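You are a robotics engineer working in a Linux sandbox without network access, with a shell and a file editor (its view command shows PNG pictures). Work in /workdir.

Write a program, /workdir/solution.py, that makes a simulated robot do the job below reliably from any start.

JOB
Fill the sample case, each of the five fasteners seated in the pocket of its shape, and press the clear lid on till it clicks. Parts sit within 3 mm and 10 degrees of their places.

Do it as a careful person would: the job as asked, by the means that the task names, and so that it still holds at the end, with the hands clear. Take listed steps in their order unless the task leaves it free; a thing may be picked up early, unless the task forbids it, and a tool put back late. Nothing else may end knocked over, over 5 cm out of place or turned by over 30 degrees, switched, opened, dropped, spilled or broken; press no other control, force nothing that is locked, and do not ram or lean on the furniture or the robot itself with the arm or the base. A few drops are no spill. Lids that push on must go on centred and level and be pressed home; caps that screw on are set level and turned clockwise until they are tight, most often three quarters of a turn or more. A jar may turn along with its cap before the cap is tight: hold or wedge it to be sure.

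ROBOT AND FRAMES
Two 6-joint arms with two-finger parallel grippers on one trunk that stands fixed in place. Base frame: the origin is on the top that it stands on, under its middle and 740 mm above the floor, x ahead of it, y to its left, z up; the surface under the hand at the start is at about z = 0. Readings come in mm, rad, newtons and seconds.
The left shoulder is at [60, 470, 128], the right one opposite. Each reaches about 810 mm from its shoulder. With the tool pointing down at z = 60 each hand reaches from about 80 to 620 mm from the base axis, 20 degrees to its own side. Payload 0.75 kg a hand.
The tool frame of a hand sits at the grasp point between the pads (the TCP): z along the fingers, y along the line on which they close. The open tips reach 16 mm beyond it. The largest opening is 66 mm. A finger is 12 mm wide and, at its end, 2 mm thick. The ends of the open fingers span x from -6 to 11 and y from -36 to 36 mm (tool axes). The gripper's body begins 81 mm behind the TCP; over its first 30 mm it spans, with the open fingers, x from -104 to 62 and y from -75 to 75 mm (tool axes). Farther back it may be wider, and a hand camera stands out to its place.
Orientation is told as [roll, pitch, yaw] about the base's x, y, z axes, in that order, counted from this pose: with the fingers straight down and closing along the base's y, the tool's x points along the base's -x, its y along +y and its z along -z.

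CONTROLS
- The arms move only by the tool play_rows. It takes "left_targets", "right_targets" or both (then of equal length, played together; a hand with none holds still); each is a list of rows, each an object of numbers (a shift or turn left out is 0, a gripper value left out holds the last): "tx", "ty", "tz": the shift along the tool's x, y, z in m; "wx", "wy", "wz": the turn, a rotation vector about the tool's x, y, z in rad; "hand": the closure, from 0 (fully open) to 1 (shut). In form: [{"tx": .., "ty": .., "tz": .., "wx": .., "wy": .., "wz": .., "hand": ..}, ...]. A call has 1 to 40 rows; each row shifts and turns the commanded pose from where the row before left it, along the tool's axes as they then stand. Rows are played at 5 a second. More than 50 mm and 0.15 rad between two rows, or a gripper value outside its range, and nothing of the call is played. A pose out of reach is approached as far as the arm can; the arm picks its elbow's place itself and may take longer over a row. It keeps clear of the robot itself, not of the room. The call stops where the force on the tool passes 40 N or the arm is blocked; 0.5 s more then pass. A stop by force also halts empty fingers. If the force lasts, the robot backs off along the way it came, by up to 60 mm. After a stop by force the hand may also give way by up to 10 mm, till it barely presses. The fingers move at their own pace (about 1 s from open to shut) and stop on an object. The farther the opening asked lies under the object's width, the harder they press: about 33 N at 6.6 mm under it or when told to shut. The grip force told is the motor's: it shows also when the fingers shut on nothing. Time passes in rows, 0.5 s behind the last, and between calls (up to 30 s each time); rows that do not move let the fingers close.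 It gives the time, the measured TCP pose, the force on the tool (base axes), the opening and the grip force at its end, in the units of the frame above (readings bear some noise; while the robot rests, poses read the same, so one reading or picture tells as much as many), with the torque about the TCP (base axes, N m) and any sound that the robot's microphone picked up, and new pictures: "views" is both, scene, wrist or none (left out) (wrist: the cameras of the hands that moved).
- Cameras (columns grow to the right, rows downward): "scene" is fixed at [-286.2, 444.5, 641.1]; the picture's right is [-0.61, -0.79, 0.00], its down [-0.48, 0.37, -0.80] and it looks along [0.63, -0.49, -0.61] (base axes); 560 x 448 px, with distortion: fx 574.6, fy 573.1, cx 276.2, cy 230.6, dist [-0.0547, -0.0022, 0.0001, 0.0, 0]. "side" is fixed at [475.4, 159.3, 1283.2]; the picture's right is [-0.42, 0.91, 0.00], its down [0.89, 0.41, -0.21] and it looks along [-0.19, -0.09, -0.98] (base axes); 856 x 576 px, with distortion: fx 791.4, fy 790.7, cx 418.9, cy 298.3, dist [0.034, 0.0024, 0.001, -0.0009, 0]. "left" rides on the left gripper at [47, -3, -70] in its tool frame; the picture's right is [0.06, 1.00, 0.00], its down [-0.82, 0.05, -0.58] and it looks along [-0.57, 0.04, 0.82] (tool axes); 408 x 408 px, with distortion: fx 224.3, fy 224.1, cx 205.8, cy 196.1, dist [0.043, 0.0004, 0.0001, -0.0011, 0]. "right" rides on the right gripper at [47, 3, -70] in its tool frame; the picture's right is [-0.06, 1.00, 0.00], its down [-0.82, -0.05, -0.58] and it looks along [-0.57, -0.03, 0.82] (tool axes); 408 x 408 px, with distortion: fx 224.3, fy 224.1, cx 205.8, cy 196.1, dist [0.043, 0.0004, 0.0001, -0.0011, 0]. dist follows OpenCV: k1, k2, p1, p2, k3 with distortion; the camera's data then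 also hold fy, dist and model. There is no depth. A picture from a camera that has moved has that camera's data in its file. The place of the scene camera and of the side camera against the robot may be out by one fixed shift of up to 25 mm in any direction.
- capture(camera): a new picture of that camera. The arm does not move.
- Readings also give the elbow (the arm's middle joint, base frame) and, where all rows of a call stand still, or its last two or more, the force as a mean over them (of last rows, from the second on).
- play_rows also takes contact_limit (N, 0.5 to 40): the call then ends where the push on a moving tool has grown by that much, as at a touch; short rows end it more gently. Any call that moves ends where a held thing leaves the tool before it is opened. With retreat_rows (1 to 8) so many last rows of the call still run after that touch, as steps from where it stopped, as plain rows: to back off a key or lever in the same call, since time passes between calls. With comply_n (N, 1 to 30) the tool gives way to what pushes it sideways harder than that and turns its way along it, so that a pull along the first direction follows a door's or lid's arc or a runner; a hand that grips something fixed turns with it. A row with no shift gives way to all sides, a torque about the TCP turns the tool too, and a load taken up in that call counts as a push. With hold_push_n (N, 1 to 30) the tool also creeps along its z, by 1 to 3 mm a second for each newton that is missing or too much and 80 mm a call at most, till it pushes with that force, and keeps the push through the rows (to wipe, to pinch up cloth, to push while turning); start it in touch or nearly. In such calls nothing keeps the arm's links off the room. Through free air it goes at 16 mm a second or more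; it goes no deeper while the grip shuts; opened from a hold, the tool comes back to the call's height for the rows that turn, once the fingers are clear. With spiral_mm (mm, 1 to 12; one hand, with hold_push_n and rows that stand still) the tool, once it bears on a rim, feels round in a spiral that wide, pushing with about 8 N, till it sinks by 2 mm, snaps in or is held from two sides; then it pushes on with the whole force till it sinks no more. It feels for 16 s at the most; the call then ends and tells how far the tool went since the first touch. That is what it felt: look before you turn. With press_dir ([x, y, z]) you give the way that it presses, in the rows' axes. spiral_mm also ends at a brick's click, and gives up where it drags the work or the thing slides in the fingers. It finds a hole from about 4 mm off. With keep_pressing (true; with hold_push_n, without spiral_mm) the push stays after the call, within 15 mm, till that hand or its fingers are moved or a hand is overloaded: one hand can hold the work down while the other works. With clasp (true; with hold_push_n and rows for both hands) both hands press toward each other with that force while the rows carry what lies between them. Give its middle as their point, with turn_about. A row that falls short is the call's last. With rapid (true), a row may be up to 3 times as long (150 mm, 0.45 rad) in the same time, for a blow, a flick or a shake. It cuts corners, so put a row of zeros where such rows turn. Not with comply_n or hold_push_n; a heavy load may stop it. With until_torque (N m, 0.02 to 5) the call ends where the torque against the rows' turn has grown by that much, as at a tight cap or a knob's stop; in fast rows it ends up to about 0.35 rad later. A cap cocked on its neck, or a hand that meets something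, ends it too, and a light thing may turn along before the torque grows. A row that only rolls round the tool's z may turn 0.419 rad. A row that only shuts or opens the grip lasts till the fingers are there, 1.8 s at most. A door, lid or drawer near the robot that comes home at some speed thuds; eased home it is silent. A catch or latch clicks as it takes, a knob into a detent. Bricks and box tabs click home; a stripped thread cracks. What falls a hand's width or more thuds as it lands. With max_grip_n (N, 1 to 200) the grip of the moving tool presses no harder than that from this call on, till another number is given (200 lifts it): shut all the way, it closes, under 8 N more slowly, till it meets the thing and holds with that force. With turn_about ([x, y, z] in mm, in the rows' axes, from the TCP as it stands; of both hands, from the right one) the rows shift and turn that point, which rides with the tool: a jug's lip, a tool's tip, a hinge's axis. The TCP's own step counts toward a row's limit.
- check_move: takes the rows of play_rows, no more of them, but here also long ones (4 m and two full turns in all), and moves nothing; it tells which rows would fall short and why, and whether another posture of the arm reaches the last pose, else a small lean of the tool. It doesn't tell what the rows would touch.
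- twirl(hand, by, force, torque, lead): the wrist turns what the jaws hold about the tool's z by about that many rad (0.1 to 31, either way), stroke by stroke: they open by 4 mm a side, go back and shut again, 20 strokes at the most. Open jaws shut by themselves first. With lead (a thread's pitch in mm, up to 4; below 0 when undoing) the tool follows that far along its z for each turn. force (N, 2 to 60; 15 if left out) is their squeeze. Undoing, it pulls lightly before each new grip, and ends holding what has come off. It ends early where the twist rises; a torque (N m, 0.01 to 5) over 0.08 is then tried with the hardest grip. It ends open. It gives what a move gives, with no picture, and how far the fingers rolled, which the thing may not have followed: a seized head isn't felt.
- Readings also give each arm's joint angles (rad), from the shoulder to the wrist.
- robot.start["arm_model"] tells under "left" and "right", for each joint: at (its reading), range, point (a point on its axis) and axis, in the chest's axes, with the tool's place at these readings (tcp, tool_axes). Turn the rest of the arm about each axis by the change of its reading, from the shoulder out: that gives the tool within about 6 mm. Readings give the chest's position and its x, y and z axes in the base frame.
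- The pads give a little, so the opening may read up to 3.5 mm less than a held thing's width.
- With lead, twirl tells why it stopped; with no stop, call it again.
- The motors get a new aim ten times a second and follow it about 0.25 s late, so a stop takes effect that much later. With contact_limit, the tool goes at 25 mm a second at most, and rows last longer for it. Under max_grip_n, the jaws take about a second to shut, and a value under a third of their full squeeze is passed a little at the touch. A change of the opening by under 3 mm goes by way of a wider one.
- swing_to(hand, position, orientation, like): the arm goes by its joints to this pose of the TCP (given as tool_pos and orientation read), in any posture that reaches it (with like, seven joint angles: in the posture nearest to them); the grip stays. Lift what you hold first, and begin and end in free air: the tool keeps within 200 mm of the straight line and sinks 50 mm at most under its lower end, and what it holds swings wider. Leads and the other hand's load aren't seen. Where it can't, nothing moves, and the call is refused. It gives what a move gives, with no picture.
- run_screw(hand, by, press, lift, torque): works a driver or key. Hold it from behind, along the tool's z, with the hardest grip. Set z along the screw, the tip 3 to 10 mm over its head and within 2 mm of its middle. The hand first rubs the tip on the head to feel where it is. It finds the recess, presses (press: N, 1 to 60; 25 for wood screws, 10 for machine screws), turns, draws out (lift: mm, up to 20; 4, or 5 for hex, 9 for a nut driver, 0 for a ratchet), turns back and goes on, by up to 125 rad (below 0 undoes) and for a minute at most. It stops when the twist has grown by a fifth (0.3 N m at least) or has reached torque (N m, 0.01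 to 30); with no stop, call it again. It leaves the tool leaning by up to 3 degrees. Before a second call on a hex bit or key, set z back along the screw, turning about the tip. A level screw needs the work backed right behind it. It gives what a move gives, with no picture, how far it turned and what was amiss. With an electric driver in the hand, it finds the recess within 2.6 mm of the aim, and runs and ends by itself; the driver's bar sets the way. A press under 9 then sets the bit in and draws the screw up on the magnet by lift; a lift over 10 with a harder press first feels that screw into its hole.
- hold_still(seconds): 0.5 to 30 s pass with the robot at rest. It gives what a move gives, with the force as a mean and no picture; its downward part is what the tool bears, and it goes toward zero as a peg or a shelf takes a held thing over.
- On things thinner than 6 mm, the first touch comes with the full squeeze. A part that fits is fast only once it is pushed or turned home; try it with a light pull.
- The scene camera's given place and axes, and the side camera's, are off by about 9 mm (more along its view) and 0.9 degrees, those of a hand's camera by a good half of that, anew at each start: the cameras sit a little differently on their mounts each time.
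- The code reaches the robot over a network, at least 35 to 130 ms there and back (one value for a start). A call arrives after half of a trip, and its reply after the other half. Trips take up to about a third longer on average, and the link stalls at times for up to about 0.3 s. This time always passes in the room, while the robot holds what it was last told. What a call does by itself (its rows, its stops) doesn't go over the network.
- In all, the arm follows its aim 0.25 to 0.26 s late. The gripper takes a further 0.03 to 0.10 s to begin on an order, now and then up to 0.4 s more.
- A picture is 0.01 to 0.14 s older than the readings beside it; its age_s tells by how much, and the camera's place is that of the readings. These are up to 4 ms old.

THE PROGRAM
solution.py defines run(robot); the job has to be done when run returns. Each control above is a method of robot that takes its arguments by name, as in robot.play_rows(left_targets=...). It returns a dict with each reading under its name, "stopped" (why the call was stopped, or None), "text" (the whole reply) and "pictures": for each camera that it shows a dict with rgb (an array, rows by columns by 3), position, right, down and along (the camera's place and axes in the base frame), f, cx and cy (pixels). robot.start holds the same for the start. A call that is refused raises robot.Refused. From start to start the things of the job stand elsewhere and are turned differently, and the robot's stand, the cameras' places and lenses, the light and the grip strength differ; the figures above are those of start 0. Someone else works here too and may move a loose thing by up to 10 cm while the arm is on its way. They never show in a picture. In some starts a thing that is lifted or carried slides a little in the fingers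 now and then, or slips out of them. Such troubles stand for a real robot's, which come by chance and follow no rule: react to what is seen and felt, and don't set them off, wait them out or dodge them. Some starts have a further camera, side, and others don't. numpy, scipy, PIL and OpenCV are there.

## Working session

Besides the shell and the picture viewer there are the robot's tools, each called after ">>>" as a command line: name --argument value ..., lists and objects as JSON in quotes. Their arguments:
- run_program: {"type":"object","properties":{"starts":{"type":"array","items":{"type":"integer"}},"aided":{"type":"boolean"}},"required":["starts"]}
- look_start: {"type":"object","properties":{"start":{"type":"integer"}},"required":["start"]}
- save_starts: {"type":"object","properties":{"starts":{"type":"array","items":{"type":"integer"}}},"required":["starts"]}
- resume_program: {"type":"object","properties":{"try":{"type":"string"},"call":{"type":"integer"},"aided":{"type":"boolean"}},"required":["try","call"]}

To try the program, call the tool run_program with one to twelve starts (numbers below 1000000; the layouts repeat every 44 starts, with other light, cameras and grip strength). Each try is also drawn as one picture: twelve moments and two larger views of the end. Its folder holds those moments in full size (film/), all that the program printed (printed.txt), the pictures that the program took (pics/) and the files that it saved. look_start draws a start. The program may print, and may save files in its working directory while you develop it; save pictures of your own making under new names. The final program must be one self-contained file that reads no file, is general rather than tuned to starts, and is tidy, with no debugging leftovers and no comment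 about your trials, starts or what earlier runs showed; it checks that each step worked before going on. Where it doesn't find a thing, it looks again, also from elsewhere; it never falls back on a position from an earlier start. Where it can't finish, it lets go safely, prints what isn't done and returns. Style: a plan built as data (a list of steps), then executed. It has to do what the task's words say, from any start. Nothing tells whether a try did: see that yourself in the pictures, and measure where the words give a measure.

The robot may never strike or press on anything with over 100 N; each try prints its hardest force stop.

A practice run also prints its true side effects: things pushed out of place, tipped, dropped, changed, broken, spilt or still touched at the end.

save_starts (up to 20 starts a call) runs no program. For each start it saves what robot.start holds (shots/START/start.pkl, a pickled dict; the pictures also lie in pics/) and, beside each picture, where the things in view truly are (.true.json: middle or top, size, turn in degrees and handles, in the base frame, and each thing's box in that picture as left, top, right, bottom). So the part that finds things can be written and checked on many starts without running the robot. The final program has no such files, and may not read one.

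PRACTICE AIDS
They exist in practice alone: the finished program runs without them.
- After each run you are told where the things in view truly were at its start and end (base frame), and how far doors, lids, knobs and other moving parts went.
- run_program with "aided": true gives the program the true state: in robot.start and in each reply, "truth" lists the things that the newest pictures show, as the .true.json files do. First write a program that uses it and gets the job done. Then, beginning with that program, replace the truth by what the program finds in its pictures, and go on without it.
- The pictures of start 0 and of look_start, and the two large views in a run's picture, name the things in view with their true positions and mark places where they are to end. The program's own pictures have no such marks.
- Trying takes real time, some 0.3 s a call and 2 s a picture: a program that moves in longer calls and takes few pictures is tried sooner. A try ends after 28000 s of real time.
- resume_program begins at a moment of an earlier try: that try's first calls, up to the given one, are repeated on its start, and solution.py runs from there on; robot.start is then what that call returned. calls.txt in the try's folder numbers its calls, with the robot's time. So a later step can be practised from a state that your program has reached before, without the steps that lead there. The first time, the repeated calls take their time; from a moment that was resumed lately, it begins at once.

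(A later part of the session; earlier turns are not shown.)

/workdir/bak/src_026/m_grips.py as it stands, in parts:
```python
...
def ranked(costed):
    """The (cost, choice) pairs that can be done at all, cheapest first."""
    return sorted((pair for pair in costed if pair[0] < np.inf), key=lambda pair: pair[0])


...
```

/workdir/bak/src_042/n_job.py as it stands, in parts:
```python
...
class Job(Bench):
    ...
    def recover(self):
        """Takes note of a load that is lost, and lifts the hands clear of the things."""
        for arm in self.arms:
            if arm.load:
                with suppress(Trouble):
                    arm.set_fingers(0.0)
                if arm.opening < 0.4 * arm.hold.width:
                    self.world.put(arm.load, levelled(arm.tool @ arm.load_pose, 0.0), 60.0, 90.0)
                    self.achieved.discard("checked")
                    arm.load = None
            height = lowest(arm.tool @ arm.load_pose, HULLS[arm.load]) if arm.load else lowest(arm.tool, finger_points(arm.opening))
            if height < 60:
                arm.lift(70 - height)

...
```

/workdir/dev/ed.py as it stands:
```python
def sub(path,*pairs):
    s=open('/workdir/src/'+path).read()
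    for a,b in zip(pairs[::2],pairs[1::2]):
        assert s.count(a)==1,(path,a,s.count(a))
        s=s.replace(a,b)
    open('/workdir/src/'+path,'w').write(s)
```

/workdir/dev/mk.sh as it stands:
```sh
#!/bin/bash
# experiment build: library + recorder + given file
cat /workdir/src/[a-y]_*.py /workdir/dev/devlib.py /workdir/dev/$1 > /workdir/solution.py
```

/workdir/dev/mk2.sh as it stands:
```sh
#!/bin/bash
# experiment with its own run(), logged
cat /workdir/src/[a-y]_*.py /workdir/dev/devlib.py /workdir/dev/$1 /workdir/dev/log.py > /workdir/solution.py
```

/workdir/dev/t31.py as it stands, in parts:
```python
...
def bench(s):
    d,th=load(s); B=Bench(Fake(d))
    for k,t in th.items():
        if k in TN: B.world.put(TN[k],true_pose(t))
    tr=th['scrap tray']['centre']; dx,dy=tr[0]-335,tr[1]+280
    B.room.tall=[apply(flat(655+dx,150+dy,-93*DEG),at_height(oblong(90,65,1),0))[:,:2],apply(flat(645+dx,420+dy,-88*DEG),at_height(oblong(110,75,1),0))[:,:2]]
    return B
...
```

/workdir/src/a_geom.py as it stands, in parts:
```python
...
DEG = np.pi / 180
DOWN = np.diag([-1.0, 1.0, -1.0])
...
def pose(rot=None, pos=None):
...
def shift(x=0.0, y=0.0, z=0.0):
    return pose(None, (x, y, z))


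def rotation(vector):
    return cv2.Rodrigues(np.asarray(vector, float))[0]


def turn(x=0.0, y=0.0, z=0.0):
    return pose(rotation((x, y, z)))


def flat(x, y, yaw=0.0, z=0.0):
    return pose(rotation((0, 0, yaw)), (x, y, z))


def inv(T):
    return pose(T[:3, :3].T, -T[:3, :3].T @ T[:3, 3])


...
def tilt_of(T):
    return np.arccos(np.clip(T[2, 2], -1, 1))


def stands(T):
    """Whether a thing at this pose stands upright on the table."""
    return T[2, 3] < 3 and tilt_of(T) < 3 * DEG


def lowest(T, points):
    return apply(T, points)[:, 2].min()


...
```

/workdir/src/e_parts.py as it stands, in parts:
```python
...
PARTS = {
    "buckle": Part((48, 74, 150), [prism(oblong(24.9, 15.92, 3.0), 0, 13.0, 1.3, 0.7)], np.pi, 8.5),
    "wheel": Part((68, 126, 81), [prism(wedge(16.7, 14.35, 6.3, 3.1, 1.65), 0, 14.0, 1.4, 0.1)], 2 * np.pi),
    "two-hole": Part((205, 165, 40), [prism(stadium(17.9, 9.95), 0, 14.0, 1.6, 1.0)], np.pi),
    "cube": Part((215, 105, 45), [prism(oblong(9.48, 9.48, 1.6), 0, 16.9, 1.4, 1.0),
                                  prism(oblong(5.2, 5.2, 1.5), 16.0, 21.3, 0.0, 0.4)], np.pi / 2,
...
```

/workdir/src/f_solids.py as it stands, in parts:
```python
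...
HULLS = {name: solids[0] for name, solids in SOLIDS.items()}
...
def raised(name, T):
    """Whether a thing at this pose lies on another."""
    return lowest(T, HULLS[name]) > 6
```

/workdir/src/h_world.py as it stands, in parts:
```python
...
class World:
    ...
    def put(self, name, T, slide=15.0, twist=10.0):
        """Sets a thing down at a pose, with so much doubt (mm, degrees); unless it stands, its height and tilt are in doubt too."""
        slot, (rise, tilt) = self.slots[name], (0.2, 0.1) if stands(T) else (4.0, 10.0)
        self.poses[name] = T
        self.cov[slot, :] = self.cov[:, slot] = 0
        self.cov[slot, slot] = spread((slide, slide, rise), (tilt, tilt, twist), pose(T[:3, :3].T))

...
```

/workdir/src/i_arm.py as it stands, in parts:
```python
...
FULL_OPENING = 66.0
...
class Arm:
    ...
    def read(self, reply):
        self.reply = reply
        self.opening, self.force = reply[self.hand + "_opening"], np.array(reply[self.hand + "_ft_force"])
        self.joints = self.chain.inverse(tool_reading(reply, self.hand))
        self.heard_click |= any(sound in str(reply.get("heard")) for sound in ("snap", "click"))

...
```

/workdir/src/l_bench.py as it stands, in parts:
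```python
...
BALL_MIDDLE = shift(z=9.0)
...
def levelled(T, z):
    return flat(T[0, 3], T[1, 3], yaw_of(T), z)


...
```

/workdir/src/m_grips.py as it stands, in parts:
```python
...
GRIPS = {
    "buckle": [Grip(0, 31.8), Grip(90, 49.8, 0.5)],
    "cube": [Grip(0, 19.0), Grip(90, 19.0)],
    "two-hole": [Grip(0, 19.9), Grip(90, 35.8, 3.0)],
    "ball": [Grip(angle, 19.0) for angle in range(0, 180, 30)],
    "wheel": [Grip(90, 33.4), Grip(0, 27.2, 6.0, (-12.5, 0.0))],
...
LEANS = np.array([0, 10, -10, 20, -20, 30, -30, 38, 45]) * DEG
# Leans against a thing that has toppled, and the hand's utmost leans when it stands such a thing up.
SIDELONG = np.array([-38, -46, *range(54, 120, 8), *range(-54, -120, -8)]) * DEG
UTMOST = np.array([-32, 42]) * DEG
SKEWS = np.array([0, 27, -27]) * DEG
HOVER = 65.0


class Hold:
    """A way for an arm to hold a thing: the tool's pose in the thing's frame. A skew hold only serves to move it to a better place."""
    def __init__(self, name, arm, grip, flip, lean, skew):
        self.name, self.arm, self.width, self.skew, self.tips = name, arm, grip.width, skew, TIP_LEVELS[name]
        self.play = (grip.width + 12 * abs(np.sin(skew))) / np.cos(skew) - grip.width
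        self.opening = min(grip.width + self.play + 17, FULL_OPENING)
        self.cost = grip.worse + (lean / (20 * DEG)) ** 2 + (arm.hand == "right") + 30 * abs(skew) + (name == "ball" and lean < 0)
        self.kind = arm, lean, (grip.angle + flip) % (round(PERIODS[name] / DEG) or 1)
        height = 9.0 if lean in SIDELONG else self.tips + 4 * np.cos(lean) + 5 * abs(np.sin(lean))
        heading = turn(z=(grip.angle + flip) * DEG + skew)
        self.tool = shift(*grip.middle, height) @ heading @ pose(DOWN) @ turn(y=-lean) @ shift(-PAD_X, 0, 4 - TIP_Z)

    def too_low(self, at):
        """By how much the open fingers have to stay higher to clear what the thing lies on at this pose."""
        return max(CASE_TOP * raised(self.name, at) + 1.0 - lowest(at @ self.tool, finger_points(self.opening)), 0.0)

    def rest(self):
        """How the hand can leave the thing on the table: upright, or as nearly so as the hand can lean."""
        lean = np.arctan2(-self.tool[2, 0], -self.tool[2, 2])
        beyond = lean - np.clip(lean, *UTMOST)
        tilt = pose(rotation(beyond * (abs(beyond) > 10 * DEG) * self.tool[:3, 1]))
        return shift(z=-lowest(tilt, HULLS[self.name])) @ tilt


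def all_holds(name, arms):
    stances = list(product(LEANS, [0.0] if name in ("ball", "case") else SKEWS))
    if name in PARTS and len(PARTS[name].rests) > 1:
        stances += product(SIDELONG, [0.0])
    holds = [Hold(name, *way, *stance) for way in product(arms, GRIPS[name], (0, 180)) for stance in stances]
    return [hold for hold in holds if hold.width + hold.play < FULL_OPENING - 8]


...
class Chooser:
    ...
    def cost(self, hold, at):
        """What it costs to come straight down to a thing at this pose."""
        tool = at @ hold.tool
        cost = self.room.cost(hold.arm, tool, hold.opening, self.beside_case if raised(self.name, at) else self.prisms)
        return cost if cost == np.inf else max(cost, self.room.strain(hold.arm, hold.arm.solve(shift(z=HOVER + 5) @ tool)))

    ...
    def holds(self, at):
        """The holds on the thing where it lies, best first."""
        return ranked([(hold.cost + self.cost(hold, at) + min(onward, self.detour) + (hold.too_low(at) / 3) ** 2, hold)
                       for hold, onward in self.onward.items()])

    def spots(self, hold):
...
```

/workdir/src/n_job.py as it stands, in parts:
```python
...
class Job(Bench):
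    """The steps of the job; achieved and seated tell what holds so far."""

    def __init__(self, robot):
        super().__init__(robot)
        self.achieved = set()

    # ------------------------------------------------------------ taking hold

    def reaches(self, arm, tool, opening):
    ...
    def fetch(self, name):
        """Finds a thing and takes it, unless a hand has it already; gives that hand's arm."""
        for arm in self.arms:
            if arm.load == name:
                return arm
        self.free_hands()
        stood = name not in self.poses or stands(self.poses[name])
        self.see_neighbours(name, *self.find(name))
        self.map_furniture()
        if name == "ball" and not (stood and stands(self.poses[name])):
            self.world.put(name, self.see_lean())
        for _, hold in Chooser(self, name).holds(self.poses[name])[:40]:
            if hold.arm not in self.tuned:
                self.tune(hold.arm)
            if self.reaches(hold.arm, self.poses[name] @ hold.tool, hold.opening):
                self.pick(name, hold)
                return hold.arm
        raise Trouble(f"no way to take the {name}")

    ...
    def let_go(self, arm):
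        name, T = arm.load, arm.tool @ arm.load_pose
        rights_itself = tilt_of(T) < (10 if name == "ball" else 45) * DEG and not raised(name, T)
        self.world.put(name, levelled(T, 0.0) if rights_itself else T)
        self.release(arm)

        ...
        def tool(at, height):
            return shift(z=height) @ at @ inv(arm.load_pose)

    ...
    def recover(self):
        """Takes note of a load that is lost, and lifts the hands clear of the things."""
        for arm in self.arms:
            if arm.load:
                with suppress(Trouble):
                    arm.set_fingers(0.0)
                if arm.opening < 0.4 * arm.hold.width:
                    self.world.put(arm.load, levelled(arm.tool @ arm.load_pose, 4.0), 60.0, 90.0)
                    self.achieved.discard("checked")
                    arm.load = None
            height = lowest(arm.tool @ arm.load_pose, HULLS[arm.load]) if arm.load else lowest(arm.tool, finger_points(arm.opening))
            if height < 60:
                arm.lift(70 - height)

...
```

>>> run_program --starts '[10,2,6,17]' --aided true

```text
start 10: the program ran to its end; ended at 526 s after 389 calls; force stops 0; side effects: none; picture: runs/044_start10/film.png
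truly, at the start (base frame, mm): sample case middle [241.0, 163.0, 11.0], turned -39.0 degrees; two-hole stopper middle [362.0, -18.0, 7.0], turned 94.0 degrees; ball stopper middle [298.0, -64.0, 11.0], turned 118.0 degrees; wheel stopper middle [331.0, 351.0, 7.0], turned -66.0 degrees; strap buckle middle [242.0, -9.0, 7.0], turned 64.0 degrees; cube stopper middle [393.0, 229.0, 11.0], turned -115.0 degrees; case lid middle [485.0, 51.0, 25.0], turned -83.0 degrees; scrap tray middle [335.0, -280.0, 13.0], turned -90.0 degrees; stock carton middle [655.0, 150.0, 50.0], turned -93.0 degrees
truly, at the end (base frame, mm): sample case middle [241.0, 163.0, 11.0], turned -39.0 degrees; two-hole stopper middle [362.0, -18.0, 7.0], turned 94.0 degrees; ball stopper middle [225.0, 142.0, 26.0], turned 168.0 degrees; wheel stopper middle [331.0, 351.0, 7.0], turned -66.0 degrees; strap buckle middle [242.0, -7.0, 7.0], turned 63.0 degrees; cube stopper middle [305.0, 144.0, 26.0], turned 51.0 degrees; case lid middle [485.0, 51.0, 25.0], turned -83.0 degrees; dispenser foot middle [325.0, -480.0, 49.0], turned -90.0 degrees; scrap tray middle [335.0, -280.0, 13.0], turned -90.0 degrees; leaflet middle [604.0, -480.0, 133.0], turned -90.0 degrees; spool middle [305.0, -650.0, 29.0], turned -90.0 degrees; stock carton middle [645.0, 420.0, 60.0], turned -88.0 degrees; empty spool middle [415.0, -720.0, 29.0], turned -90.0 degrees; stock carton middle [655.0, 150.0, 50.0], turned -93.0 degrees
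DROPPED cube [([370.0, 161.0, 10.0], 90)]
seat the cube: dropped
LET GO cube 2.0 16 [([370.0, 204.0, 11.0], 0)]
LET GO cube 15.4 0 [([305.0, 144.0, 26.0], 0)]
seat the ball: the ball isn't where it was
DROPPED ball [([331.0, -81.0, 9.0], 113)]
seat the ball: dropped
LEAN 113 [([331.0, -81.0, 9.0], 113)]
LET GO ball 2.0 54 [([199.0, 62.0, 9.0], 113)]
LEAN 114 [([199.0, 62.0, 9.0], 113)]
LET GO ball 0.8 43 [([217.0, 44.0, 11.0], 42)]
LEAN 40 [([217.0, 44.0, 11.0], 42)]
LET GO ball 15.6 1 [([225.0, 142.0, 26.0], 0)]
The case is filled and its lid has clicked home.

start 2: the program ran to its end; ended at 562 s after 407 calls; force stops 0; side effects: none; picture: runs/044_start2/film.png
truly, at the start (base frame, mm): sample case middle [365.0, 426.0, 11.0], turned -35.0 degrees; two-hole stopper middle [328.0, 185.0, 7.0], turned -67.0 degrees; ball stopper middle [342.0, 68.0, 11.0], turned 161.0 degrees; wheel stopper middle [193.0, 257.0, 7.0], turned -77.0 degrees; strap buckle middle [407.0, 172.0, 7.0], turned 71.0 degrees; cube stopper middle [227.0, 196.0, 11.0], turned -36.0 degrees; case lid middle [195.0, 32.0, 25.0], turned -107.0 degrees; scrap tray middle [335.0, -280.0, 13.0], turned -90.0 degrees; stock carton middle [655.0, 150.0, 50.0], turned -93.0 degrees
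truly, at the end (base frame, mm): sample case middle [365.0, 426.0, 11.0], turned -35.0 degrees; two-hole stopper middle [328.0, 185.0, 7.0], turned -67.0 degrees; ball stopper middle [349.0, 405.0, 24.0], turned -153.0 degrees; wheel stopper middle [193.0, 257.0, 7.0], turned -77.0 degrees; strap buckle middle [408.0, 173.0, 7.0], turned 72.0 degrees; cube stopper middle [195.0, 149.0, 10.0], turned 18.0 degrees; case lid middle [195.0, 32.0, 25.0], turned -107.0 degrees; dispenser foot middle [325.0, -480.0, 49.0], turned -90.0 degrees; scrap tray middle [335.0, -280.0, 13.0], turned -90.0 degrees; leaflet middle [604.0, -480.0, 133.0], turned -90.0 degrees; spool middle [305.0, -650.0, 29.0], turned -90.0 degrees; stock carton middle [645.0, 420.0, 60.0], turned -88.0 degrees; empty spool middle [415.0, -720.0, 29.0], turned -90.0 degrees; stock carton middle [655.0, 150.0, 50.0], turned -93.0 degrees
DROPPED cube [([195.0, 149.0, 10.0], 90)]
seat the cube: dropped
seat the cube: no way to take the cube
seat the cube: no way to take the cube
DROPPED ball [([288.0, 91.0, 9.0], 113)]
seat the ball: dropped
LEAN 113 [([288.0, 91.0, 9.0], 113)]
seat the ball: no way to take the ball
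LEAN 113 [([288.0, 91.0, 9.0], 113)]
seat the ball: no way to take the ball
seat the cube: no way to take the cube
seat the cube: no way to take the cube
seat the cube: no way to take the cube
LET GO ball -0.9 2 [([310.0, 86.0, 9.0], 113)]
LET GO ball 0.2 0 [([317.0, 84.0, 9.0], 113)]
LET GO ball -0.8 2 [([312.0, 86.0, 9.0], 113)]
LET GO ball -1.4 2 [([308.0, 88.0, 9.0], 113)]
seat the ball: no way to the case with the ball
LET GO ball 0.7 1 [([355.0, 333.0, 9.0], 113)]
LET GO ball 17.7 0 [([349.0, 405.0, 24.0], 117)]
seat the cube: no way to take the cube
seat the cube: no way to take the cube
Not done: seat the cube

start 6: the program ran to its end; ended at 580 s after 399 calls; force stops 0; side effects: none; picture: runs/044_start6/film.png
truly, at the start (base frame, mm): sample case middle [229.0, 63.0, 11.0], turned 14.0 degrees; two-hole stopper middle [527.0, 58.0, 7.0], turned 126.0 degrees; ball stopper middle [540.0, -1.0, 11.0], turned -81.0 degrees; wheel stopper middle [308.0, 208.0, 7.0], turned 133.0 degrees; strap buckle middle [200.0, -90.0, 7.0], turned 165.0 degrees; cube stopper middle [214.0, 204.0, 11.0], turned -108.0 degrees; case lid middle [426.0, 334.0, 25.0], turned 8.0 degrees; spool middle [305.0, -650.0, 29.0], turned -90.0 degrees; empty spool middle [415.0, -720.0, 29.0], turned -90.0 degrees; dispenser foot middle [325.0, -480.0, 49.0], turned -90.0 degrees; leaflet middle [604.0, -480.0, 133.0], turned -90.0 degrees; scrap tray middle [335.0, -280.0, 13.0], turned -90.0 degrees
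truly, at the end (base frame, mm): sample case middle [229.0, 63.0, 11.0], turned 14.0 degrees; two-hole stopper middle [527.0, 58.0, 7.0], turned 126.0 degrees; ball stopper middle [235.0, 38.0, 26.0], turned 104.0 degrees; wheel stopper middle [308.0, 208.0, 7.0], turned 133.0 degrees; strap buckle middle [200.0, -90.0, 7.0], turned 165.0 degrees; cube stopper middle [283.0, 103.0, 26.0], turned -166.0 degrees; case lid middle [426.0, 334.0, 25.0], turned 8.0 degrees; dispenser foot middle [325.0, -480.0, 49.0], turned -90.0 degrees; scrap tray middle [335.0, -280.0, 13.0], turned -90.0 degrees; leaflet middle [604.0, -480.0, 133.0], turned -90.0 degrees; spool middle [305.0, -650.0, 29.0], turned -90.0 degrees; stock carton middle [645.0, 420.0, 60.0], turned -88.0 degrees; empty spool middle [415.0, -720.0, 29.0], turned -90.0 degrees; stock carton middle [655.0, 150.0, 50.0], turned -93.0 degrees
DROPPED cube [([208.0, 176.0, 10.0], 90)]
seat the cube: dropped
LET GO cube -0.4 17 [([200.0, 168.0, 11.0], 0)]
LET GO cube 14.6 1 [([283.0, 103.0, 26.0], 0)]
seat the ball: the ball isn't where it was
DROPPED ball [([415.0, -51.0, 9.0], 113)]
seat the ball: dropped
LEAN 113 [([415.0, -51.0, 9.0], 113)]
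LET GO ball 0.7 39 [([390.0, 99.0, 9.0], 113)]
LEAN 115 [([390.0, 99.0, 9.0], 113)]
LET GO ball -0.1 47 [([391.0, 118.0, 11.0], 42)]
LEAN 44 [([391.0, 118.0, 11.0], 42)]
LET GO ball 0.1 1 [([395.0, 128.0, 11.0], 0)]
LET GO ball 15.1 1 [([235.0, 38.0, 26.0], 0)]
The case is filled and its lid has clicked home.

start 17: the program ran to its end; ended at 591 s after 405 calls; force stops 0; side effects: none; picture: runs/044_start17/film.png
truly, at the start (base frame, mm): sample case middle [199.0, 199.0, 11.0], turned 11.0 degrees; two-hole stopper middle [371.0, -131.0, 7.0], turned -152.0 degrees; ball stopper middle [422.0, 191.0, 11.0], turned 173.0 degrees; wheel stopper middle [275.0, 351.0, 7.0], turned 10.0 degrees; strap buckle middle [207.0, 37.0, 7.0], turned -106.0 degrees; cube stopper middle [420.0, 328.0, 11.0], turned -147.0 degrees; case lid middle [440.0, 52.0, 25.0], turned 112.0 degrees; dispenser foot middle [325.0, -480.0, 49.0], turned -90.0 degrees; leaflet middle [604.0, -480.0, 133.0], turned -90.0 degrees; spool middle [305.0, -650.0, 29.0], turned -90.0 degrees; scrap tray middle [335.0, -280.0, 13.0], turned -90.0 degrees; empty spool middle [415.0, -720.0, 29.0], turned -90.0 degrees; stock carton middle [645.0, 420.0, 60.0], turned -88.0 degrees
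truly, at the end (base frame, mm): sample case middle [199.0, 199.0, 11.0], turned 11.0 degrees; two-hole stopper middle [371.0, -131.0, 7.0], turned -152.0 degrees; ball stopper middle [313.0, 153.0, 9.0], turned 156.0 degrees; wheel stopper middle [275.0, 351.0, 7.0], turned 10.0 degrees; strap buckle middle [207.0, 37.0, 7.0], turned -106.0 degrees; cube stopper middle [254.0, 237.0, 26.0], turned -169.0 degrees; case lid middle [440.0, 52.0, 25.0], turned 112.0 degrees; dispenser foot middle [325.0, -480.0, 49.0], turned -90.0 degrees; scrap tray middle [335.0, -280.0, 13.0], turned -90.0 degrees; leaflet middle [604.0, -480.0, 133.0], turned -90.0 degrees; spool middle [305.0, -650.0, 29.0], turned -90.0 degrees; stock carton middle [645.0, 420.0, 60.0], turned -88.0 degrees; empty spool middle [415.0, -720.0, 29.0], turned -90.0 degrees; stock carton middle [655.0, 150.0, 50.0], turned -93.0 degrees
seat the cube: the cube isn't where it was
DROPPED cube [([404.0, 239.0, 10.0], 90)]
seat the cube: dropped
seat the cube: the cube has shifted in the hand
LET GO cube 0.6 0 [([328.0, 257.0, 10.0], 90)]
DROPPED ball [([313.0, 153.0, 9.0], 113)]
seat the ball: dropped
LEAN 112 [([313.0, 153.0, 9.0], 113)]
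seat the ball: no way to take the ball
LEAN 112 [([313.0, 153.0, 9.0], 113)]
seat the ball: no way to take the ball
LET GO cube 0.0 20 [([331.0, 256.0, 11.0], 0)]
LET GO cube 15.1 1 [([254.0, 237.0, 26.0], 0)]
LEAN 112 [([313.0, 153.0, 9.0], 113)]
seat the ball: no way to take the ball
LEAN 113 [([313.0, 153.0, 9.0], 113)]
seat the ball: no way to take the ball
LEAN 111 [([313.0, 153.0, 9.0], 113)]
seat the ball: no way to take the ball
LEAN 114 [([313.0, 153.0, 9.0], 113)]
seat the ball: no way to take the ball
LEAN 112 [([313.0, 153.0, 9.0], 113)]
seat the ball: no way to take the ball
Not done: seat the ball
```

```bash
cd /workdir/dev; cat > ed1.py <<'E'
from ed import sub
sub('m_grips.py',
"""# Leans against a thing that has toppled, and the hand's utmost leans when it stands such a thing up.
SIDELONG = np.array([-38, -46, *range(54, 120, 8), *range(-54, -120, -8)]) * DEG
UTMOST = np.array([-32, 42]) * DEG
""", "",
"9.0 if lean in SIDELONG else ", "",
"""        lean = np.arctan2(-self.tool[2, 0], -self.tool[2, 2])
        beyond = lean - np.clip(lean, *UTMOST)
        tilt = pose(rotation(beyond * (abs(beyond) > 10 * DEG) * self.tool[:3, 1]))
        return shift(z=-lowest(tilt, HULLS[self.name])) @ tilt
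""", """        turns = [pose(DOWN) @ turn(y=-lean) @ pose(self.tool[:3, :3].T) for lean in np.arange(-32, 43, 2) * DEG]
        best = min(turns, key=tilt_of)
        return shift(z=-lowest(best, HULLS[self.name])) @ best if tilt_of(best) > 12 * DEG else np.eye(4)
""",
"""    stances = list(product(LEANS, [0.0] if name in ("ball", "case") else SKEWS))
    if name in PARTS and len(PARTS[name].rests) > 1:
        stances += product(SIDELONG, [0.0])
    holds = [Hold(name, *way, *stance) for way in product(arms, GRIPS[name], (0, 180)) for stance in stances]
    return [hold for hold in holds if hold.width + hold.play < FULL_OPENING - 8]
""", '''    holds = [Hold(name, *way) for way in product(arms, GRIPS[name], (0, 180), LEANS, [0.0] if name in ("ball", "case") else SKEWS)]
    return [hold for hold in holds if hold.width + hold.play < FULL_OPENING - 8]


def toppled_holds(name, arms, at):
    """Holds on a toppled thing as if it stood there, the cheaper the more nearly upright the hand can then leave it."""
    middle = (at @ BALL_MIDDLE)[:3, 3]
    as_if = flat(*middle[:2], np.arctan2(at[1, 2], at[0, 2]), middle[2] - 12.0)
    holds = [hold for hold in all_holds(name, arms) if not hold.skew]
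    for hold in holds:
        hold.tool, hold.play = inv(at) @ as_if @ hold.tool, 6.0
        hold.cost = tilt_of(hold.rest()) / (4 * DEG)
    return holds
''',
"""        return ranked([(hold.cost + self.cost(hold, at) + min(onward, self.detour) + (hold.too_low(at) / 3) ** 2, hold)
                       for hold, onward in self.onward.items()])
""", """        if tilt_of(at) > TOPPLED:
            return ranked([(hold.cost + self.cost(hold, at), hold) for hold in toppled_holds(self.name, self.bench.arms, at)])
        return ranked([(hold.cost + self.cost(hold, at) + min(onward, self.detour) + (hold.too_low(at) / 3) ** 2, hold)
                       for hold, onward in self.onward.items()])
""", "HOVER = 65.0\n", "HOVER = 65.0\nTOPPLED = 52 * DEG\n")
sub('n_job.py',
"""        stood = name not in self.poses or stands(self.poses[name])
""", "",
"""        if name == "ball" and not (stood and stands(self.poses[name])):
""", """        if not stands(self.poses[name]):
            self.upset.add(name)
        if name == "ball" and name in self.upset:
""",
"""        self.achieved = set()
""", """        self.achieved, self.upset = set(), set()
""",
'''    """The steps of the job; achieved and seated tell what holds so far."""''',
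'''    """The steps of the job; achieved and seated tell what holds so far, upset which things may not stand upright."""''',
"""        rights_itself = tilt_of(T) < (10 if name == "ball" else 45) * DEG and not raised(name, T)
        self.world.put(name, levelled(T, 0.0) if rights_itself else T)
""", """        self.world.put(name, T if raised(name, T) or tilt_of(T) > TOPPLED else levelled(T, 0.0))
""",
"""levelled(arm.tool @ arm.load_pose, 4.0), 60.0, 90.0)
""", """levelled(arm.tool @ arm.load_pose, 0.0), 60.0, 90.0)
                    self.upset.add(arm.load)
""")
E
python3 ed1.py; cd ..; sed -i "s/^PLAN\[:\].*/PLAN[:]=[s for s in PLAN if s.achieves in ('found','room','ball','cube','clear')]/" dev/e28.py; bash dev/mk2.sh e28.py
```

```text
(no output)
```

>>> run_program --starts '[2,17,22,29]' --aided true

```text
start 2: the program ran to its end; ended at 790 s after 584 calls; force stops 0; side effects: none; picture: runs/045_start2/film.png
truly, at the start (base frame, mm): sample case middle [365.0, 426.0, 11.0], turned -35.0 degrees; two-hole stopper middle [328.0, 185.0, 7.0], turned -67.0 degrees; ball stopper middle [342.0, 68.0, 11.0], turned 161.0 degrees; wheel stopper middle [193.0, 257.0, 7.0], turned -77.0 degrees; strap buckle middle [407.0, 172.0, 7.0], turned 71.0 degrees; cube stopper middle [227.0, 196.0, 11.0], turned -36.0 degrees; case lid middle [195.0, 32.0, 25.0], turned -107.0 degrees; scrap tray middle [335.0, -280.0, 13.0], turned -90.0 degrees; stock carton middle [655.0, 150.0, 50.0], turned -93.0 degrees
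truly, at the end (base frame, mm): sample case middle [364.0, 426.0, 11.0], turned -35.0 degrees; two-hole stopper middle [328.0, 185.0, 7.0], turned -67.0 degrees; ball stopper middle [348.0, 405.0, 26.0], turned 69.0 degrees; wheel stopper middle [193.0, 257.0, 7.0], turned -77.0 degrees; strap buckle middle [408.0, 173.0, 7.0], turned 72.0 degrees; cube stopper middle [429.0, 412.0, 26.0], turned -125.0 degrees; case lid middle [195.0, 32.0, 25.0], turned -107.0 degrees; dispenser foot middle [325.0, -480.0, 49.0], turned -90.0 degrees; scrap tray middle [335.0, -280.0, 13.0], turned -90.0 degrees; leaflet middle [604.0, -480.0, 133.0], turned -90.0 degrees; spool middle [305.0, -650.0, 29.0], turned -90.0 degrees; stock carton middle [645.0, 420.0, 60.0], turned -88.0 degrees; empty spool middle [415.0, -720.0, 29.0], turned -90.0 degrees; stock carton middle [655.0, 150.0, 50.0], turned -93.0 degrees
DROPPED cube [([204.0, 148.0, 10.0], 90)]
seat the cube: dropped
seat the cube: no way to take the cube
seat the cube: no way to take the cube
DROPPED ball [([347.0, 106.0, 9.0], 113)]
seat the ball: dropped
LEAN 114 [([347.0, 106.0, 9.0], 113)]
LET GO ball -0.1 51 [([307.0, 107.0, 9.0], 113)]
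LEAN 113 [([307.0, 107.0, 9.0], 113)]
seat the ball: the ball isn't where it was
LEAN 111 [([307.0, 107.0, 9.0], 113)]
LET GO ball 2.9 47 [([313.0, 68.0, 9.0], 113)]
LEAN 117 [([313.0, 68.0, 9.0], 113)]
LET GO ball 1.0 40 [([300.0, 74.0, 9.0], 113)]
LEAN 112 [([300.0, 74.0, 9.0], 113)]
LET GO ball 3.5 68 [([313.0, 92.0, 11.0], 63)]
LEAN 64 [([313.0, 92.0, 11.0], 63)]
LET GO ball -0.5 0 [([318.0, 89.0, 11.0], 0)]
LEAN 0 [([318.0, 89.0, 11.0], 0)]
LET GO ball 16.0 0 [([348.0, 405.0, 26.0], 13)]
LET GO cube 0.1 90 [([197.0, 171.0, 10.0], 90)]
LET GO cube -0.1 35 [([197.0, 171.0, 11.0], 0)]
LET GO cube 15.1 0 [([429.0, 412.0, 26.0], 0)]
The case is filled and its lid has clicked home.

start 17: the program ran to its end; ended at 363 s after 276 calls; force stops 0; side effects: none; picture: runs/045_start17/film.png
truly, at the start (base frame, mm): sample case middle [199.0, 199.0, 11.0], turned 11.0 degrees; two-hole stopper middle [371.0, -131.0, 7.0], turned -152.0 degrees; ball stopper middle [422.0, 191.0, 11.0], turned 173.0 degrees; wheel stopper middle [275.0, 351.0, 7.0], turned 10.0 degrees; strap buckle middle [207.0, 37.0, 7.0], turned -106.0 degrees; cube stopper middle [420.0, 328.0, 11.0], turned -147.0 degrees; case lid middle [440.0, 52.0, 25.0], turned 112.0 degrees; dispenser foot middle [325.0, -480.0, 49.0], turned -90.0 degrees; leaflet middle [604.0, -480.0, 133.0], turned -90.0 degrees; spool middle [305.0, -650.0, 29.0], turned -90.0 degrees; scrap tray middle [335.0, -280.0, 13.0], turned -90.0 degrees; empty spool middle [415.0, -720.0, 29.0], turned -90.0 degrees; stock carton middle [645.0, 420.0, 60.0], turned -88.0 degrees
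truly, at the end (base frame, mm): sample case middle [199.0, 200.0, 11.0], turned 11.0 degrees; two-hole stopper middle [371.0, -131.0, 7.0], turned -152.0 degrees; ball stopper middle [203.0, 173.0, 26.0], turned -177.0 degrees; wheel stopper middle [275.0, 351.0, 7.0], turned 10.0 degrees; strap buckle middle [207.0, 37.0, 7.0], turned -106.0 degrees; cube stopper middle [255.0, 237.0, 26.0], turned -79.0 degrees; case lid middle [440.0, 52.0, 25.0], turned 112.0 degrees; dispenser foot middle [325.0, -480.0, 49.0], turned -90.0 degrees; scrap tray middle [335.0, -280.0, 13.0], turned -90.0 degrees; leaflet middle [604.0, -480.0, 133.0], turned -90.0 degrees; spool middle [305.0, -650.0, 29.0], turned -90.0 degrees; stock carton middle [645.0, 420.0, 60.0], turned -88.0 degrees; empty spool middle [415.0, -720.0, 29.0], turned -90.0 degrees; stock carton middle [655.0, 150.0, 50.0], turned -93.0 degrees
DROPPED cube [([375.0, 268.0, 11.0], 0)]
seat the cube: dropped
LET GO cube 14.6 0 [([255.0, 236.0, 26.0], 0)]
DROPPED ball [([325.0, 253.0, 9.0], 113)]
seat the ball: dropped
LEAN 117 [([325.0, 253.0, 9.0], 113)]
LET GO ball 0.5 48 [([322.0, 254.0, 11.0], 41)]
LEAN 42 [([322.0, 254.0, 11.0], 41)]
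LET GO ball 15.1 0 [([203.0, 173.0, 26.0], 0)]
The case is filled and its lid has clicked home.

start 22: the program ran to its end; ended at 482 s after 340 calls; force stops 0; side effects: none; picture: runs/045_start22/film.png
truly, at the start (base frame, mm): sample case middle [202.0, 106.0, 11.0], turned -179.0 degrees; two-hole stopper middle [364.0, -136.0, 7.0], turned -32.0 degrees; ball stopper middle [345.0, -63.0, 11.0], turned 96.0 degrees; wheel stopper middle [173.0, 227.0, 7.0], turned -24.0 degrees; strap buckle middle [243.0, -133.0, 7.0], turned -138.0 degrees; cube stopper middle [399.0, 22.0, 11.0], turned -28.0 degrees; case lid middle [417.0, 256.0, 25.0], turned -76.0 degrees; scrap tray middle [335.0, -280.0, 13.0], turned -90.0 degrees; stock carton middle [655.0, 150.0, 50.0], turned -93.0 degrees; dispenser foot middle [325.0, -480.0, 49.0], turned -90.0 degrees
truly, at the end (base frame, mm): sample case middle [203.0, 106.0, 11.0], turned -179.0 degrees; two-hole stopper middle [364.0, -136.0, 7.0], turned -32.0 degrees; ball stopper middle [236.0, 37.0, 9.0], turned -26.0 degrees; wheel stopper middle [173.0, 227.0, 7.0], turned -24.0 degrees; strap buckle middle [243.0, -133.0, 7.0], turned -138.0 degrees; cube stopper middle [141.0, 80.0, 26.0], turned -179.0 degrees; case lid middle [417.0, 256.0, 25.0], turned -76.0 degrees; dispenser foot middle [325.0, -480.0, 49.0], turned -90.0 degrees; scrap tray middle [335.0, -280.0, 13.0], turned -90.0 degrees; leaflet middle [604.0, -480.0, 133.0], turned -90.0 degrees; spool middle [305.0, -650.0, 29.0], turned -90.0 degrees; stock carton middle [645.0, 420.0, 60.0], turned -88.0 degrees; empty spool middle [415.0, -720.0, 29.0], turned -90.0 degrees; stock carton middle [655.0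, 150.0, 50.0], turned -93.0 degrees
DROPPED cube [([435.0, 15.0, 12.0], 90)]
seat the cube: dropped
LET GO cube -1.1 57 [([332.0, 76.0, 10.0], 90)]
LET GO cube -1.2 21 [([347.0, 78.0, 11.0], 0)]
LET GO cube 14.6 0 [([141.0, 80.0, 26.0], 0)]
DROPPED ball [([236.0, 37.0, 9.0], 113)]
seat the ball: dropped
LEAN 112 [([236.0, 37.0, 9.0], 113)]
seat the ball: no way to take the ball
LEAN 110 [([236.0, 37.0, 9.0], 113)]
seat the ball: no way to take the ball
LEAN 111 [([236.0, 37.0, 9.0], 113)]
seat the ball: no way to take the ball
LEAN 109 [([236.0, 37.0, 9.0], 113)]
seat the ball: no way to take the ball
LEAN 111 [([236.0, 37.0, 9.0], 113)]
seat the ball: no way to take the ball
LEAN 110 [([236.0, 37.0, 9.0], 113)]
seat the ball: no way to take the ball
LEAN 113 [([236.0, 37.0, 9.0], 113)]
seat the ball: no way to take the ball
Not done: seat the ball

start 29: the program ran to its end; ended at 1015 s after 737 calls; force stops 0; side effects: none; picture: runs/045_start29/film.png
truly, at the start (base frame, mm): sample case middle [305.0, 130.0, 11.0], turned -90.0 degrees; two-hole stopper middle [203.0, 55.0, 7.0], turned -164.0 degrees; ball stopper middle [247.0, -34.0, 11.0], turned -49.0 degrees; wheel stopper middle [104.0, 213.0, 7.0], turned 141.0 degrees; strap buckle middle [312.0, -71.0, 7.0], turned 79.0 degrees; cube stopper middle [307.0, 372.0, 11.0], turned 7.0 degrees; case lid middle [459.0, 223.0, 25.0], turned 95.0 degrees; scrap tray middle [335.0, -280.0, 13.0], turned -90.0 degrees; stock carton middle [655.0, 150.0, 50.0], turned -93.0 degrees; dispenser foot middle [325.0, -480.0, 49.0], turned -90.0 degrees
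truly, at the end (base frame, mm): sample case middle [305.0, 130.0, 11.0], turned -90.0 degrees; two-hole stopper middle [203.0, 55.0, 7.0], turned -164.0 degrees; ball stopper middle [280.0, 130.0, 26.0], turned 169.0 degrees; wheel stopper middle [104.0, 213.0, 7.0], turned 141.0 degrees; strap buckle middle [312.0, -71.0, 7.0], turned 79.0 degrees; cube stopper middle [331.0, 68.0, 26.0], turned -91.0 degrees; case lid middle [459.0, 223.0, 25.0], turned 95.0 degrees; dispenser foot middle [325.0, -480.0, 49.0], turned -90.0 degrees; scrap tray middle [335.0, -280.0, 13.0], turned -90.0 degrees; leaflet middle [604.0, -480.0, 133.0], turned -90.0 degrees; spool middle [305.0, -650.0, 29.0], turned -90.0 degrees; stock carton middle [645.0, 420.0, 60.0], turned -88.0 degrees; empty spool middle [415.0, -720.0, 29.0], turned -90.0 degrees; stock carton middle [655.0, 150.0, 50.0], turned -93.0 degrees
DROPPED cube [([224.0, 368.0, 10.0], 90)]
seat the cube: dropped
LET GO cube 0.6 13 [([247.0, 342.0, 11.0], 0)]
LET GO cube 14.4 1 [([331.0, 68.0, 26.0], 0)]
DROPPED ball [([309.0, 12.0, 9.0], 113)]
seat the ball: dropped
LEAN 113 [([309.0, 12.0, 9.0], 113)]
LET GO ball -0.5 68 [([153.0, 109.0, 9.0], 112)]
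LEAN 112 [([153.0, 109.0, 9.0], 112)]
LET GO ball 0.2 37 [([197.0, 111.0, 9.0], 113)]
LEAN 112 [([197.0, 111.0, 9.0], 113)]
LET GO ball 0.2 39 [([234.0, 106.0, 9.0], 113)]
LEAN 112 [([234.0, 106.0, 9.0], 113)]
LET GO ball 0.5 59 [([233.0, 105.0, 9.0], 113)]
LEAN 111 [([233.0, 105.0, 9.0], 113)]
LET GO ball 0.6 67 [([230.0, 103.0, 9.0], 113)]
seat the ball: no way to the case with the ball
LEAN 113 [([230.0, 103.0, 9.0], 113)]
LET GO ball 0.3 60 [([234.0, 110.0, 9.0], 113)]
LEAN 109 [([234.0, 110.0, 9.0], 113)]
LET GO ball -0.0 57 [([233.0, 106.0, 9.0], 113)]
LEAN 113 [([233.0, 106.0, 9.0], 113)]
LET GO ball 0.3 62 [([221.0, 105.0, 11.0], 63)]
LEAN 64 [([221.0, 105.0, 11.0], 63)]
LET GO ball 0.6 65 [([222.0, 105.0, 10.0], 64)]
LEAN 65 [([222.0, 105.0, 10.0], 64)]
LET GO ball -0.3 1 [([212.0, 109.0, 11.0], 0)]
seat the ball: no way to the case with the ball
LEAN 1 [([212.0, 109.0, 11.0], 0)]
LET GO ball 16.9 1 [([280.0, 130.0, 26.0], 0)]
The case is filled and its lid has clicked home.
```

```bash
cd /workdir/dev; cat > ed1.py <<'E'
from ed import sub
sub('m_grips.py',
"""    holds = [hold for hold in all_holds(name, arms) if not hold.skew]
    for hold in holds:
        hold.tool, hold.play = inv(at) @ as_if @ hold.tool, 6.0
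""", """    holds = [Hold(name, arm, GRIPS[name][0], angle, lean, 0.0) for arm, angle, lean in product(arms, range(0, 360, 10), LEANS)]
    for hold in holds:
        hold.tool, hold.play, hold.opening = inv(at) @ as_if @ hold.tool, 8.0, hold.width + 14
""")
E
python3 ed1.py; cd ..; bash dev/mk2.sh e28.py; grep -E 'find (ball|case)' runs/045_start22/exp.txt | tail -3 | cut -c1-150; grep -n 'PLATE' src/d_case.py | head -3
```

```text
306   find ball (225,33,12,-17° TILT 109) (225,33,14,13° TILT 112) calls 3 ball 0.46/26 ball 0.46/27 ball 0.42/24 ball 0.83/48 ball 1.00/57
318   find ball (225,33,13,22° TILT 111) (233,35,-0,21°) calls 3 ball 0.96/54 ball 0.40/23 ball 0.81/46 ball 0.45/25 ball 0.91/48
330   find ball (225,33,12,23° TILT 110) (225,33,12,21° TILT 111) calls 3 ball 0.43/25 ball 0.95/55 ball 0.46/26 ball 0.43/25 ball 1.00/58
3:PLATE_TOP, POCKET_FLOOR, BAND_TOP, EDGE_TOP, CASE_TOP = 8.55, 15.0, 15.95, 19.85, 21.4
4:PLATE = oblong(99.4, 58.2, 2.0)
42:    yield edge_set(xy, along, EDGE_TOP, out, (facing < 0) & (outside(PLATE, sighted(eye, xy, EDGE_TOP, PLATE_TOP)) > 1.0))
```

>>> run_program --starts '[22,33]' --aided true

```text
start 22: the program ran to its end; ended at 440 s after 326 calls; force stops 0; side effects: none; picture: runs/046_start22/film.png
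truly, at the start (base frame, mm): sample case middle [202.0, 106.0, 11.0], turned -179.0 degrees; two-hole stopper middle [364.0, -136.0, 7.0], turned -32.0 degrees; ball stopper middle [345.0, -63.0, 11.0], turned 96.0 degrees; wheel stopper middle [173.0, 227.0, 7.0], turned -24.0 degrees; strap buckle middle [243.0, -133.0, 7.0], turned -138.0 degrees; cube stopper middle [399.0, 22.0, 11.0], turned -28.0 degrees; case lid middle [417.0, 256.0, 25.0], turned -76.0 degrees; scrap tray middle [335.0, -280.0, 13.0], turned -90.0 degrees; stock carton middle [655.0, 150.0, 50.0], turned -93.0 degrees; dispenser foot middle [325.0, -480.0, 49.0], turned -90.0 degrees
truly, at the end (base frame, mm): sample case middle [202.0, 105.0, 11.0], turned -179.0 degrees; two-hole stopper middle [364.0, -136.0, 7.0], turned -32.0 degrees; ball stopper middle [202.0, 133.0, 26.0], turned -19.0 degrees; wheel stopper middle [173.0, 227.0, 7.0], turned -24.0 degrees; strap buckle middle [243.0, -133.0, 7.0], turned -138.0 degrees; cube stopper middle [141.0, 78.0, 26.0], turned 1.0 degrees; case lid middle [417.0, 256.0, 25.0], turned -76.0 degrees; dispenser foot middle [325.0, -480.0, 49.0], turned -90.0 degrees; scrap tray middle [335.0, -280.0, 13.0], turned -90.0 degrees; leaflet middle [604.0, -480.0, 133.0], turned -90.0 degrees; spool middle [305.0, -650.0, 29.0], turned -90.0 degrees; stock carton middle [645.0, 420.0, 60.0], turned -88.0 degrees; empty spool middle [415.0, -720.0, 29.0], turned -90.0 degrees; stock carton middle [655.0, 150.0, 50.0], turned -93.0 degrees
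seat the cube: the cube isn't where it was
seat the cube: the pose is out of reach
LET GO cube 14.7 0 [([141.0, 78.0, 26.0], 0)]
DROPPED ball [([247.0, 22.0, 9.0], 113)]
seat the ball: dropped
LEAN 112 [([247.0, 22.0, 9.0], 113)]
LET GO ball 1.3 63 [([226.0, 6.0, 10.0], 64)]
LEAN 64 [([226.0, 6.0, 10.0], 64)]
LET GO ball -0.3 1 [([220.0, -4.0, 11.0], 0)]
LEAN 1 [([220.0, -4.0, 11.0], 0)]
LET GO ball 16.2 0 [([202.0, 133.0, 26.0], 4)]
The case is filled and its lid has clicked home.

start 33: the program ran to its end; ended at 638 s after 453 calls; force stops 0; side effects: none; picture: runs/046_start33/film.png
truly, at the start (base frame, mm): sample case middle [293.0, 132.0, 11.0], turned -87.0 degrees; two-hole stopper middle [126.0, 66.0, 7.0], turned -129.0 degrees; ball stopper middle [148.0, 246.0, 11.0], turned 69.0 degrees; wheel stopper middle [206.0, 315.0, 7.0], turned 176.0 degrees; strap buckle middle [477.0, 31.0, 7.0], turned 153.0 degrees; cube stopper middle [398.0, 69.0, 11.0], turned -163.0 degrees; case lid middle [450.0, 364.0, 25.0], turned 119.0 degrees; dispenser foot middle [325.0, -480.0, 49.0], turned -90.0 degrees; leaflet middle [604.0, -480.0, 133.0], turned -90.0 degrees; spool middle [305.0, -650.0, 29.0], turned -90.0 degrees; scrap tray middle [335.0, -280.0, 13.0], turned -90.0 degrees; empty spool middle [415.0, -720.0, 29.0], turned -90.0 degrees; stock carton middle [645.0, 420.0, 60.0], turned -88.0 degrees
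truly, at the end (base frame, mm): sample case middle [294.0, 125.0, 11.0], turned -86.0 degrees; two-hole stopper middle [126.0, 66.0, 7.0], turned -129.0 degrees; ball stopper middle [269.0, 124.0, 26.0], turned -104.0 degrees; wheel stopper middle [206.0, 316.0, 7.0], turned 179.0 degrees; strap buckle middle [477.0, 31.0, 7.0], turned 153.0 degrees; cube stopper middle [324.0, 65.0, 26.0], turned 94.0 degrees; case lid middle [450.0, 364.0, 25.0], turned 119.0 degrees; dispenser foot middle [325.0, -480.0, 49.0], turned -90.0 degrees; scrap tray middle [335.0, -280.0, 13.0], turned -90.0 degrees; leaflet middle [604.0, -480.0, 133.0], turned -90.0 degrees; stock carton middle [645.0, 420.0, 60.0], turned -88.0 degrees; spool middle [305.0, -650.0, 29.0], turned -90.0 degrees; empty spool middle [415.0, -720.0, 29.0], turned -90.0 degrees; stock carton middle [655.0, 150.0, 50.0], turned -93.0 degrees
seat the cube: the pose is out of reach
LET GO cube 14.6 0 [([323.0, 71.0, 26.0], 0)]
DROPPED ball [([248.0, 371.0, 9.0], 113)]
seat the ball: dropped
LEAN 113 [([248.0, 371.0, 9.0], 113)]
LET GO ball 1.7 37 [([245.0, 376.0, 9.0], 113)]
LEAN 113 [([245.0, 376.0, 9.0], 113)]
seat the ball: the fingers missed the ball
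LEAN 112 [([245.0, 376.0, 9.0], 113)]
seat the ball: stopped in row 2 (left hand): the held thing left the tool; the commanded pose is now the measured one
LEAN 112 [([357.0, 281.0, 9.0], 113)]
LET GO ball 0.8 38 [([339.0, 262.0, 9.0], 113)]
LEAN 112 [([339.0, 262.0, 9.0], 113)]
LET GO ball 0.4 39 [([311.0, 276.0, 11.0], 42)]
LEAN 42 [([311.0, 276.0, 11.0], 42)]
LET GO ball 16.6 0 [([269.0, 124.0, 26.0], 0)]
The case is filled and its lid has clicked home.
```

```bash
cd /workdir; cp -r src bak/src_046; cat src/[a-y]_*.py > /tmp/full.py; python3 - <<'E'
import ast,re,collections
s=open('/tmp/full.py').read(); t=ast.parse(s)
words=collections.Counter(re.findall(r'[A-Za-z_]\w*',s))
defs=set()
for n in ast.walk(t):
    if isinstance(n,(ast.FunctionDef,ast.ClassDef)): defs.add(n.name)
    if isinstance(n,ast.Name) and isinstance(n.ctx,ast.Store): defs.add(n.id)
    if isinstance(n,ast.Attribute) and isinstance(n.ctx,ast.Store): defs.add(n.attr)
    if isinstance(n,ast.alias): defs.add(n.asname or n.name)
print('once:',[d for d in defs if words[d]<2])
loads={n.attr for n in ast.walk(t) if isinstance(n,ast.Attribute) and isinstance(n.ctx,ast.Load)}
print('attr never read:',{n.attr for n in ast.walk(t) if isinstance(n,ast.Attribute) and isinstance(n.ctx,ast.Store)}-loads)
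for f in ast.walk(t):
    if isinstance(f,ast.FunctionDef):
        used={n.id for n in ast.walk(f) if isinstance(n,ast.Name) and isinstance(n.ctx,ast.Load)}
        st={n.id for n in ast.walk(f) if isinstance(n,ast.Name) and isinstance(n.ctx,ast.Store)}|{a.arg for a in f.args.args}
        u=st-used-{'_','self'}
        if u: print('unused in',f.name,u)
L=s.split('\n'); print(len(L),'lines; >130:',sum(len(l)>130 for l in L),'>120:',sum(len(l)>120 for l in L),'max',max(map(len,L)))
E
sed -n 1,22p src/a_geom.py; bash dev/mk.sh log.py
```

```text
once: ['run']
attr never read: set()
unused in ways_across {'arm'}
1956 lines; >130: 11 >120: 44 max 139
from collections import Counter, deque, namedtuple
from contextlib import suppress
from itertools import product

import numpy as np
import cv2
from scipy import linalg, ndimage
from scipy.spatial.transform import Rotation

DEG = np.pi / 180
DOWN = np.diag([-1.0, 1.0, -1.0])
HANDS = ("left", "right")


# ---------------------------------------------------------------- poses (4 x 4 matrices, mm and rad)

def pose(rot=None, pos=None):
    out = np.eye(4)
    if rot is not None:
        out[:3, :3] = rot
    if pos is not None:
        out[:3, 3] = pos
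```

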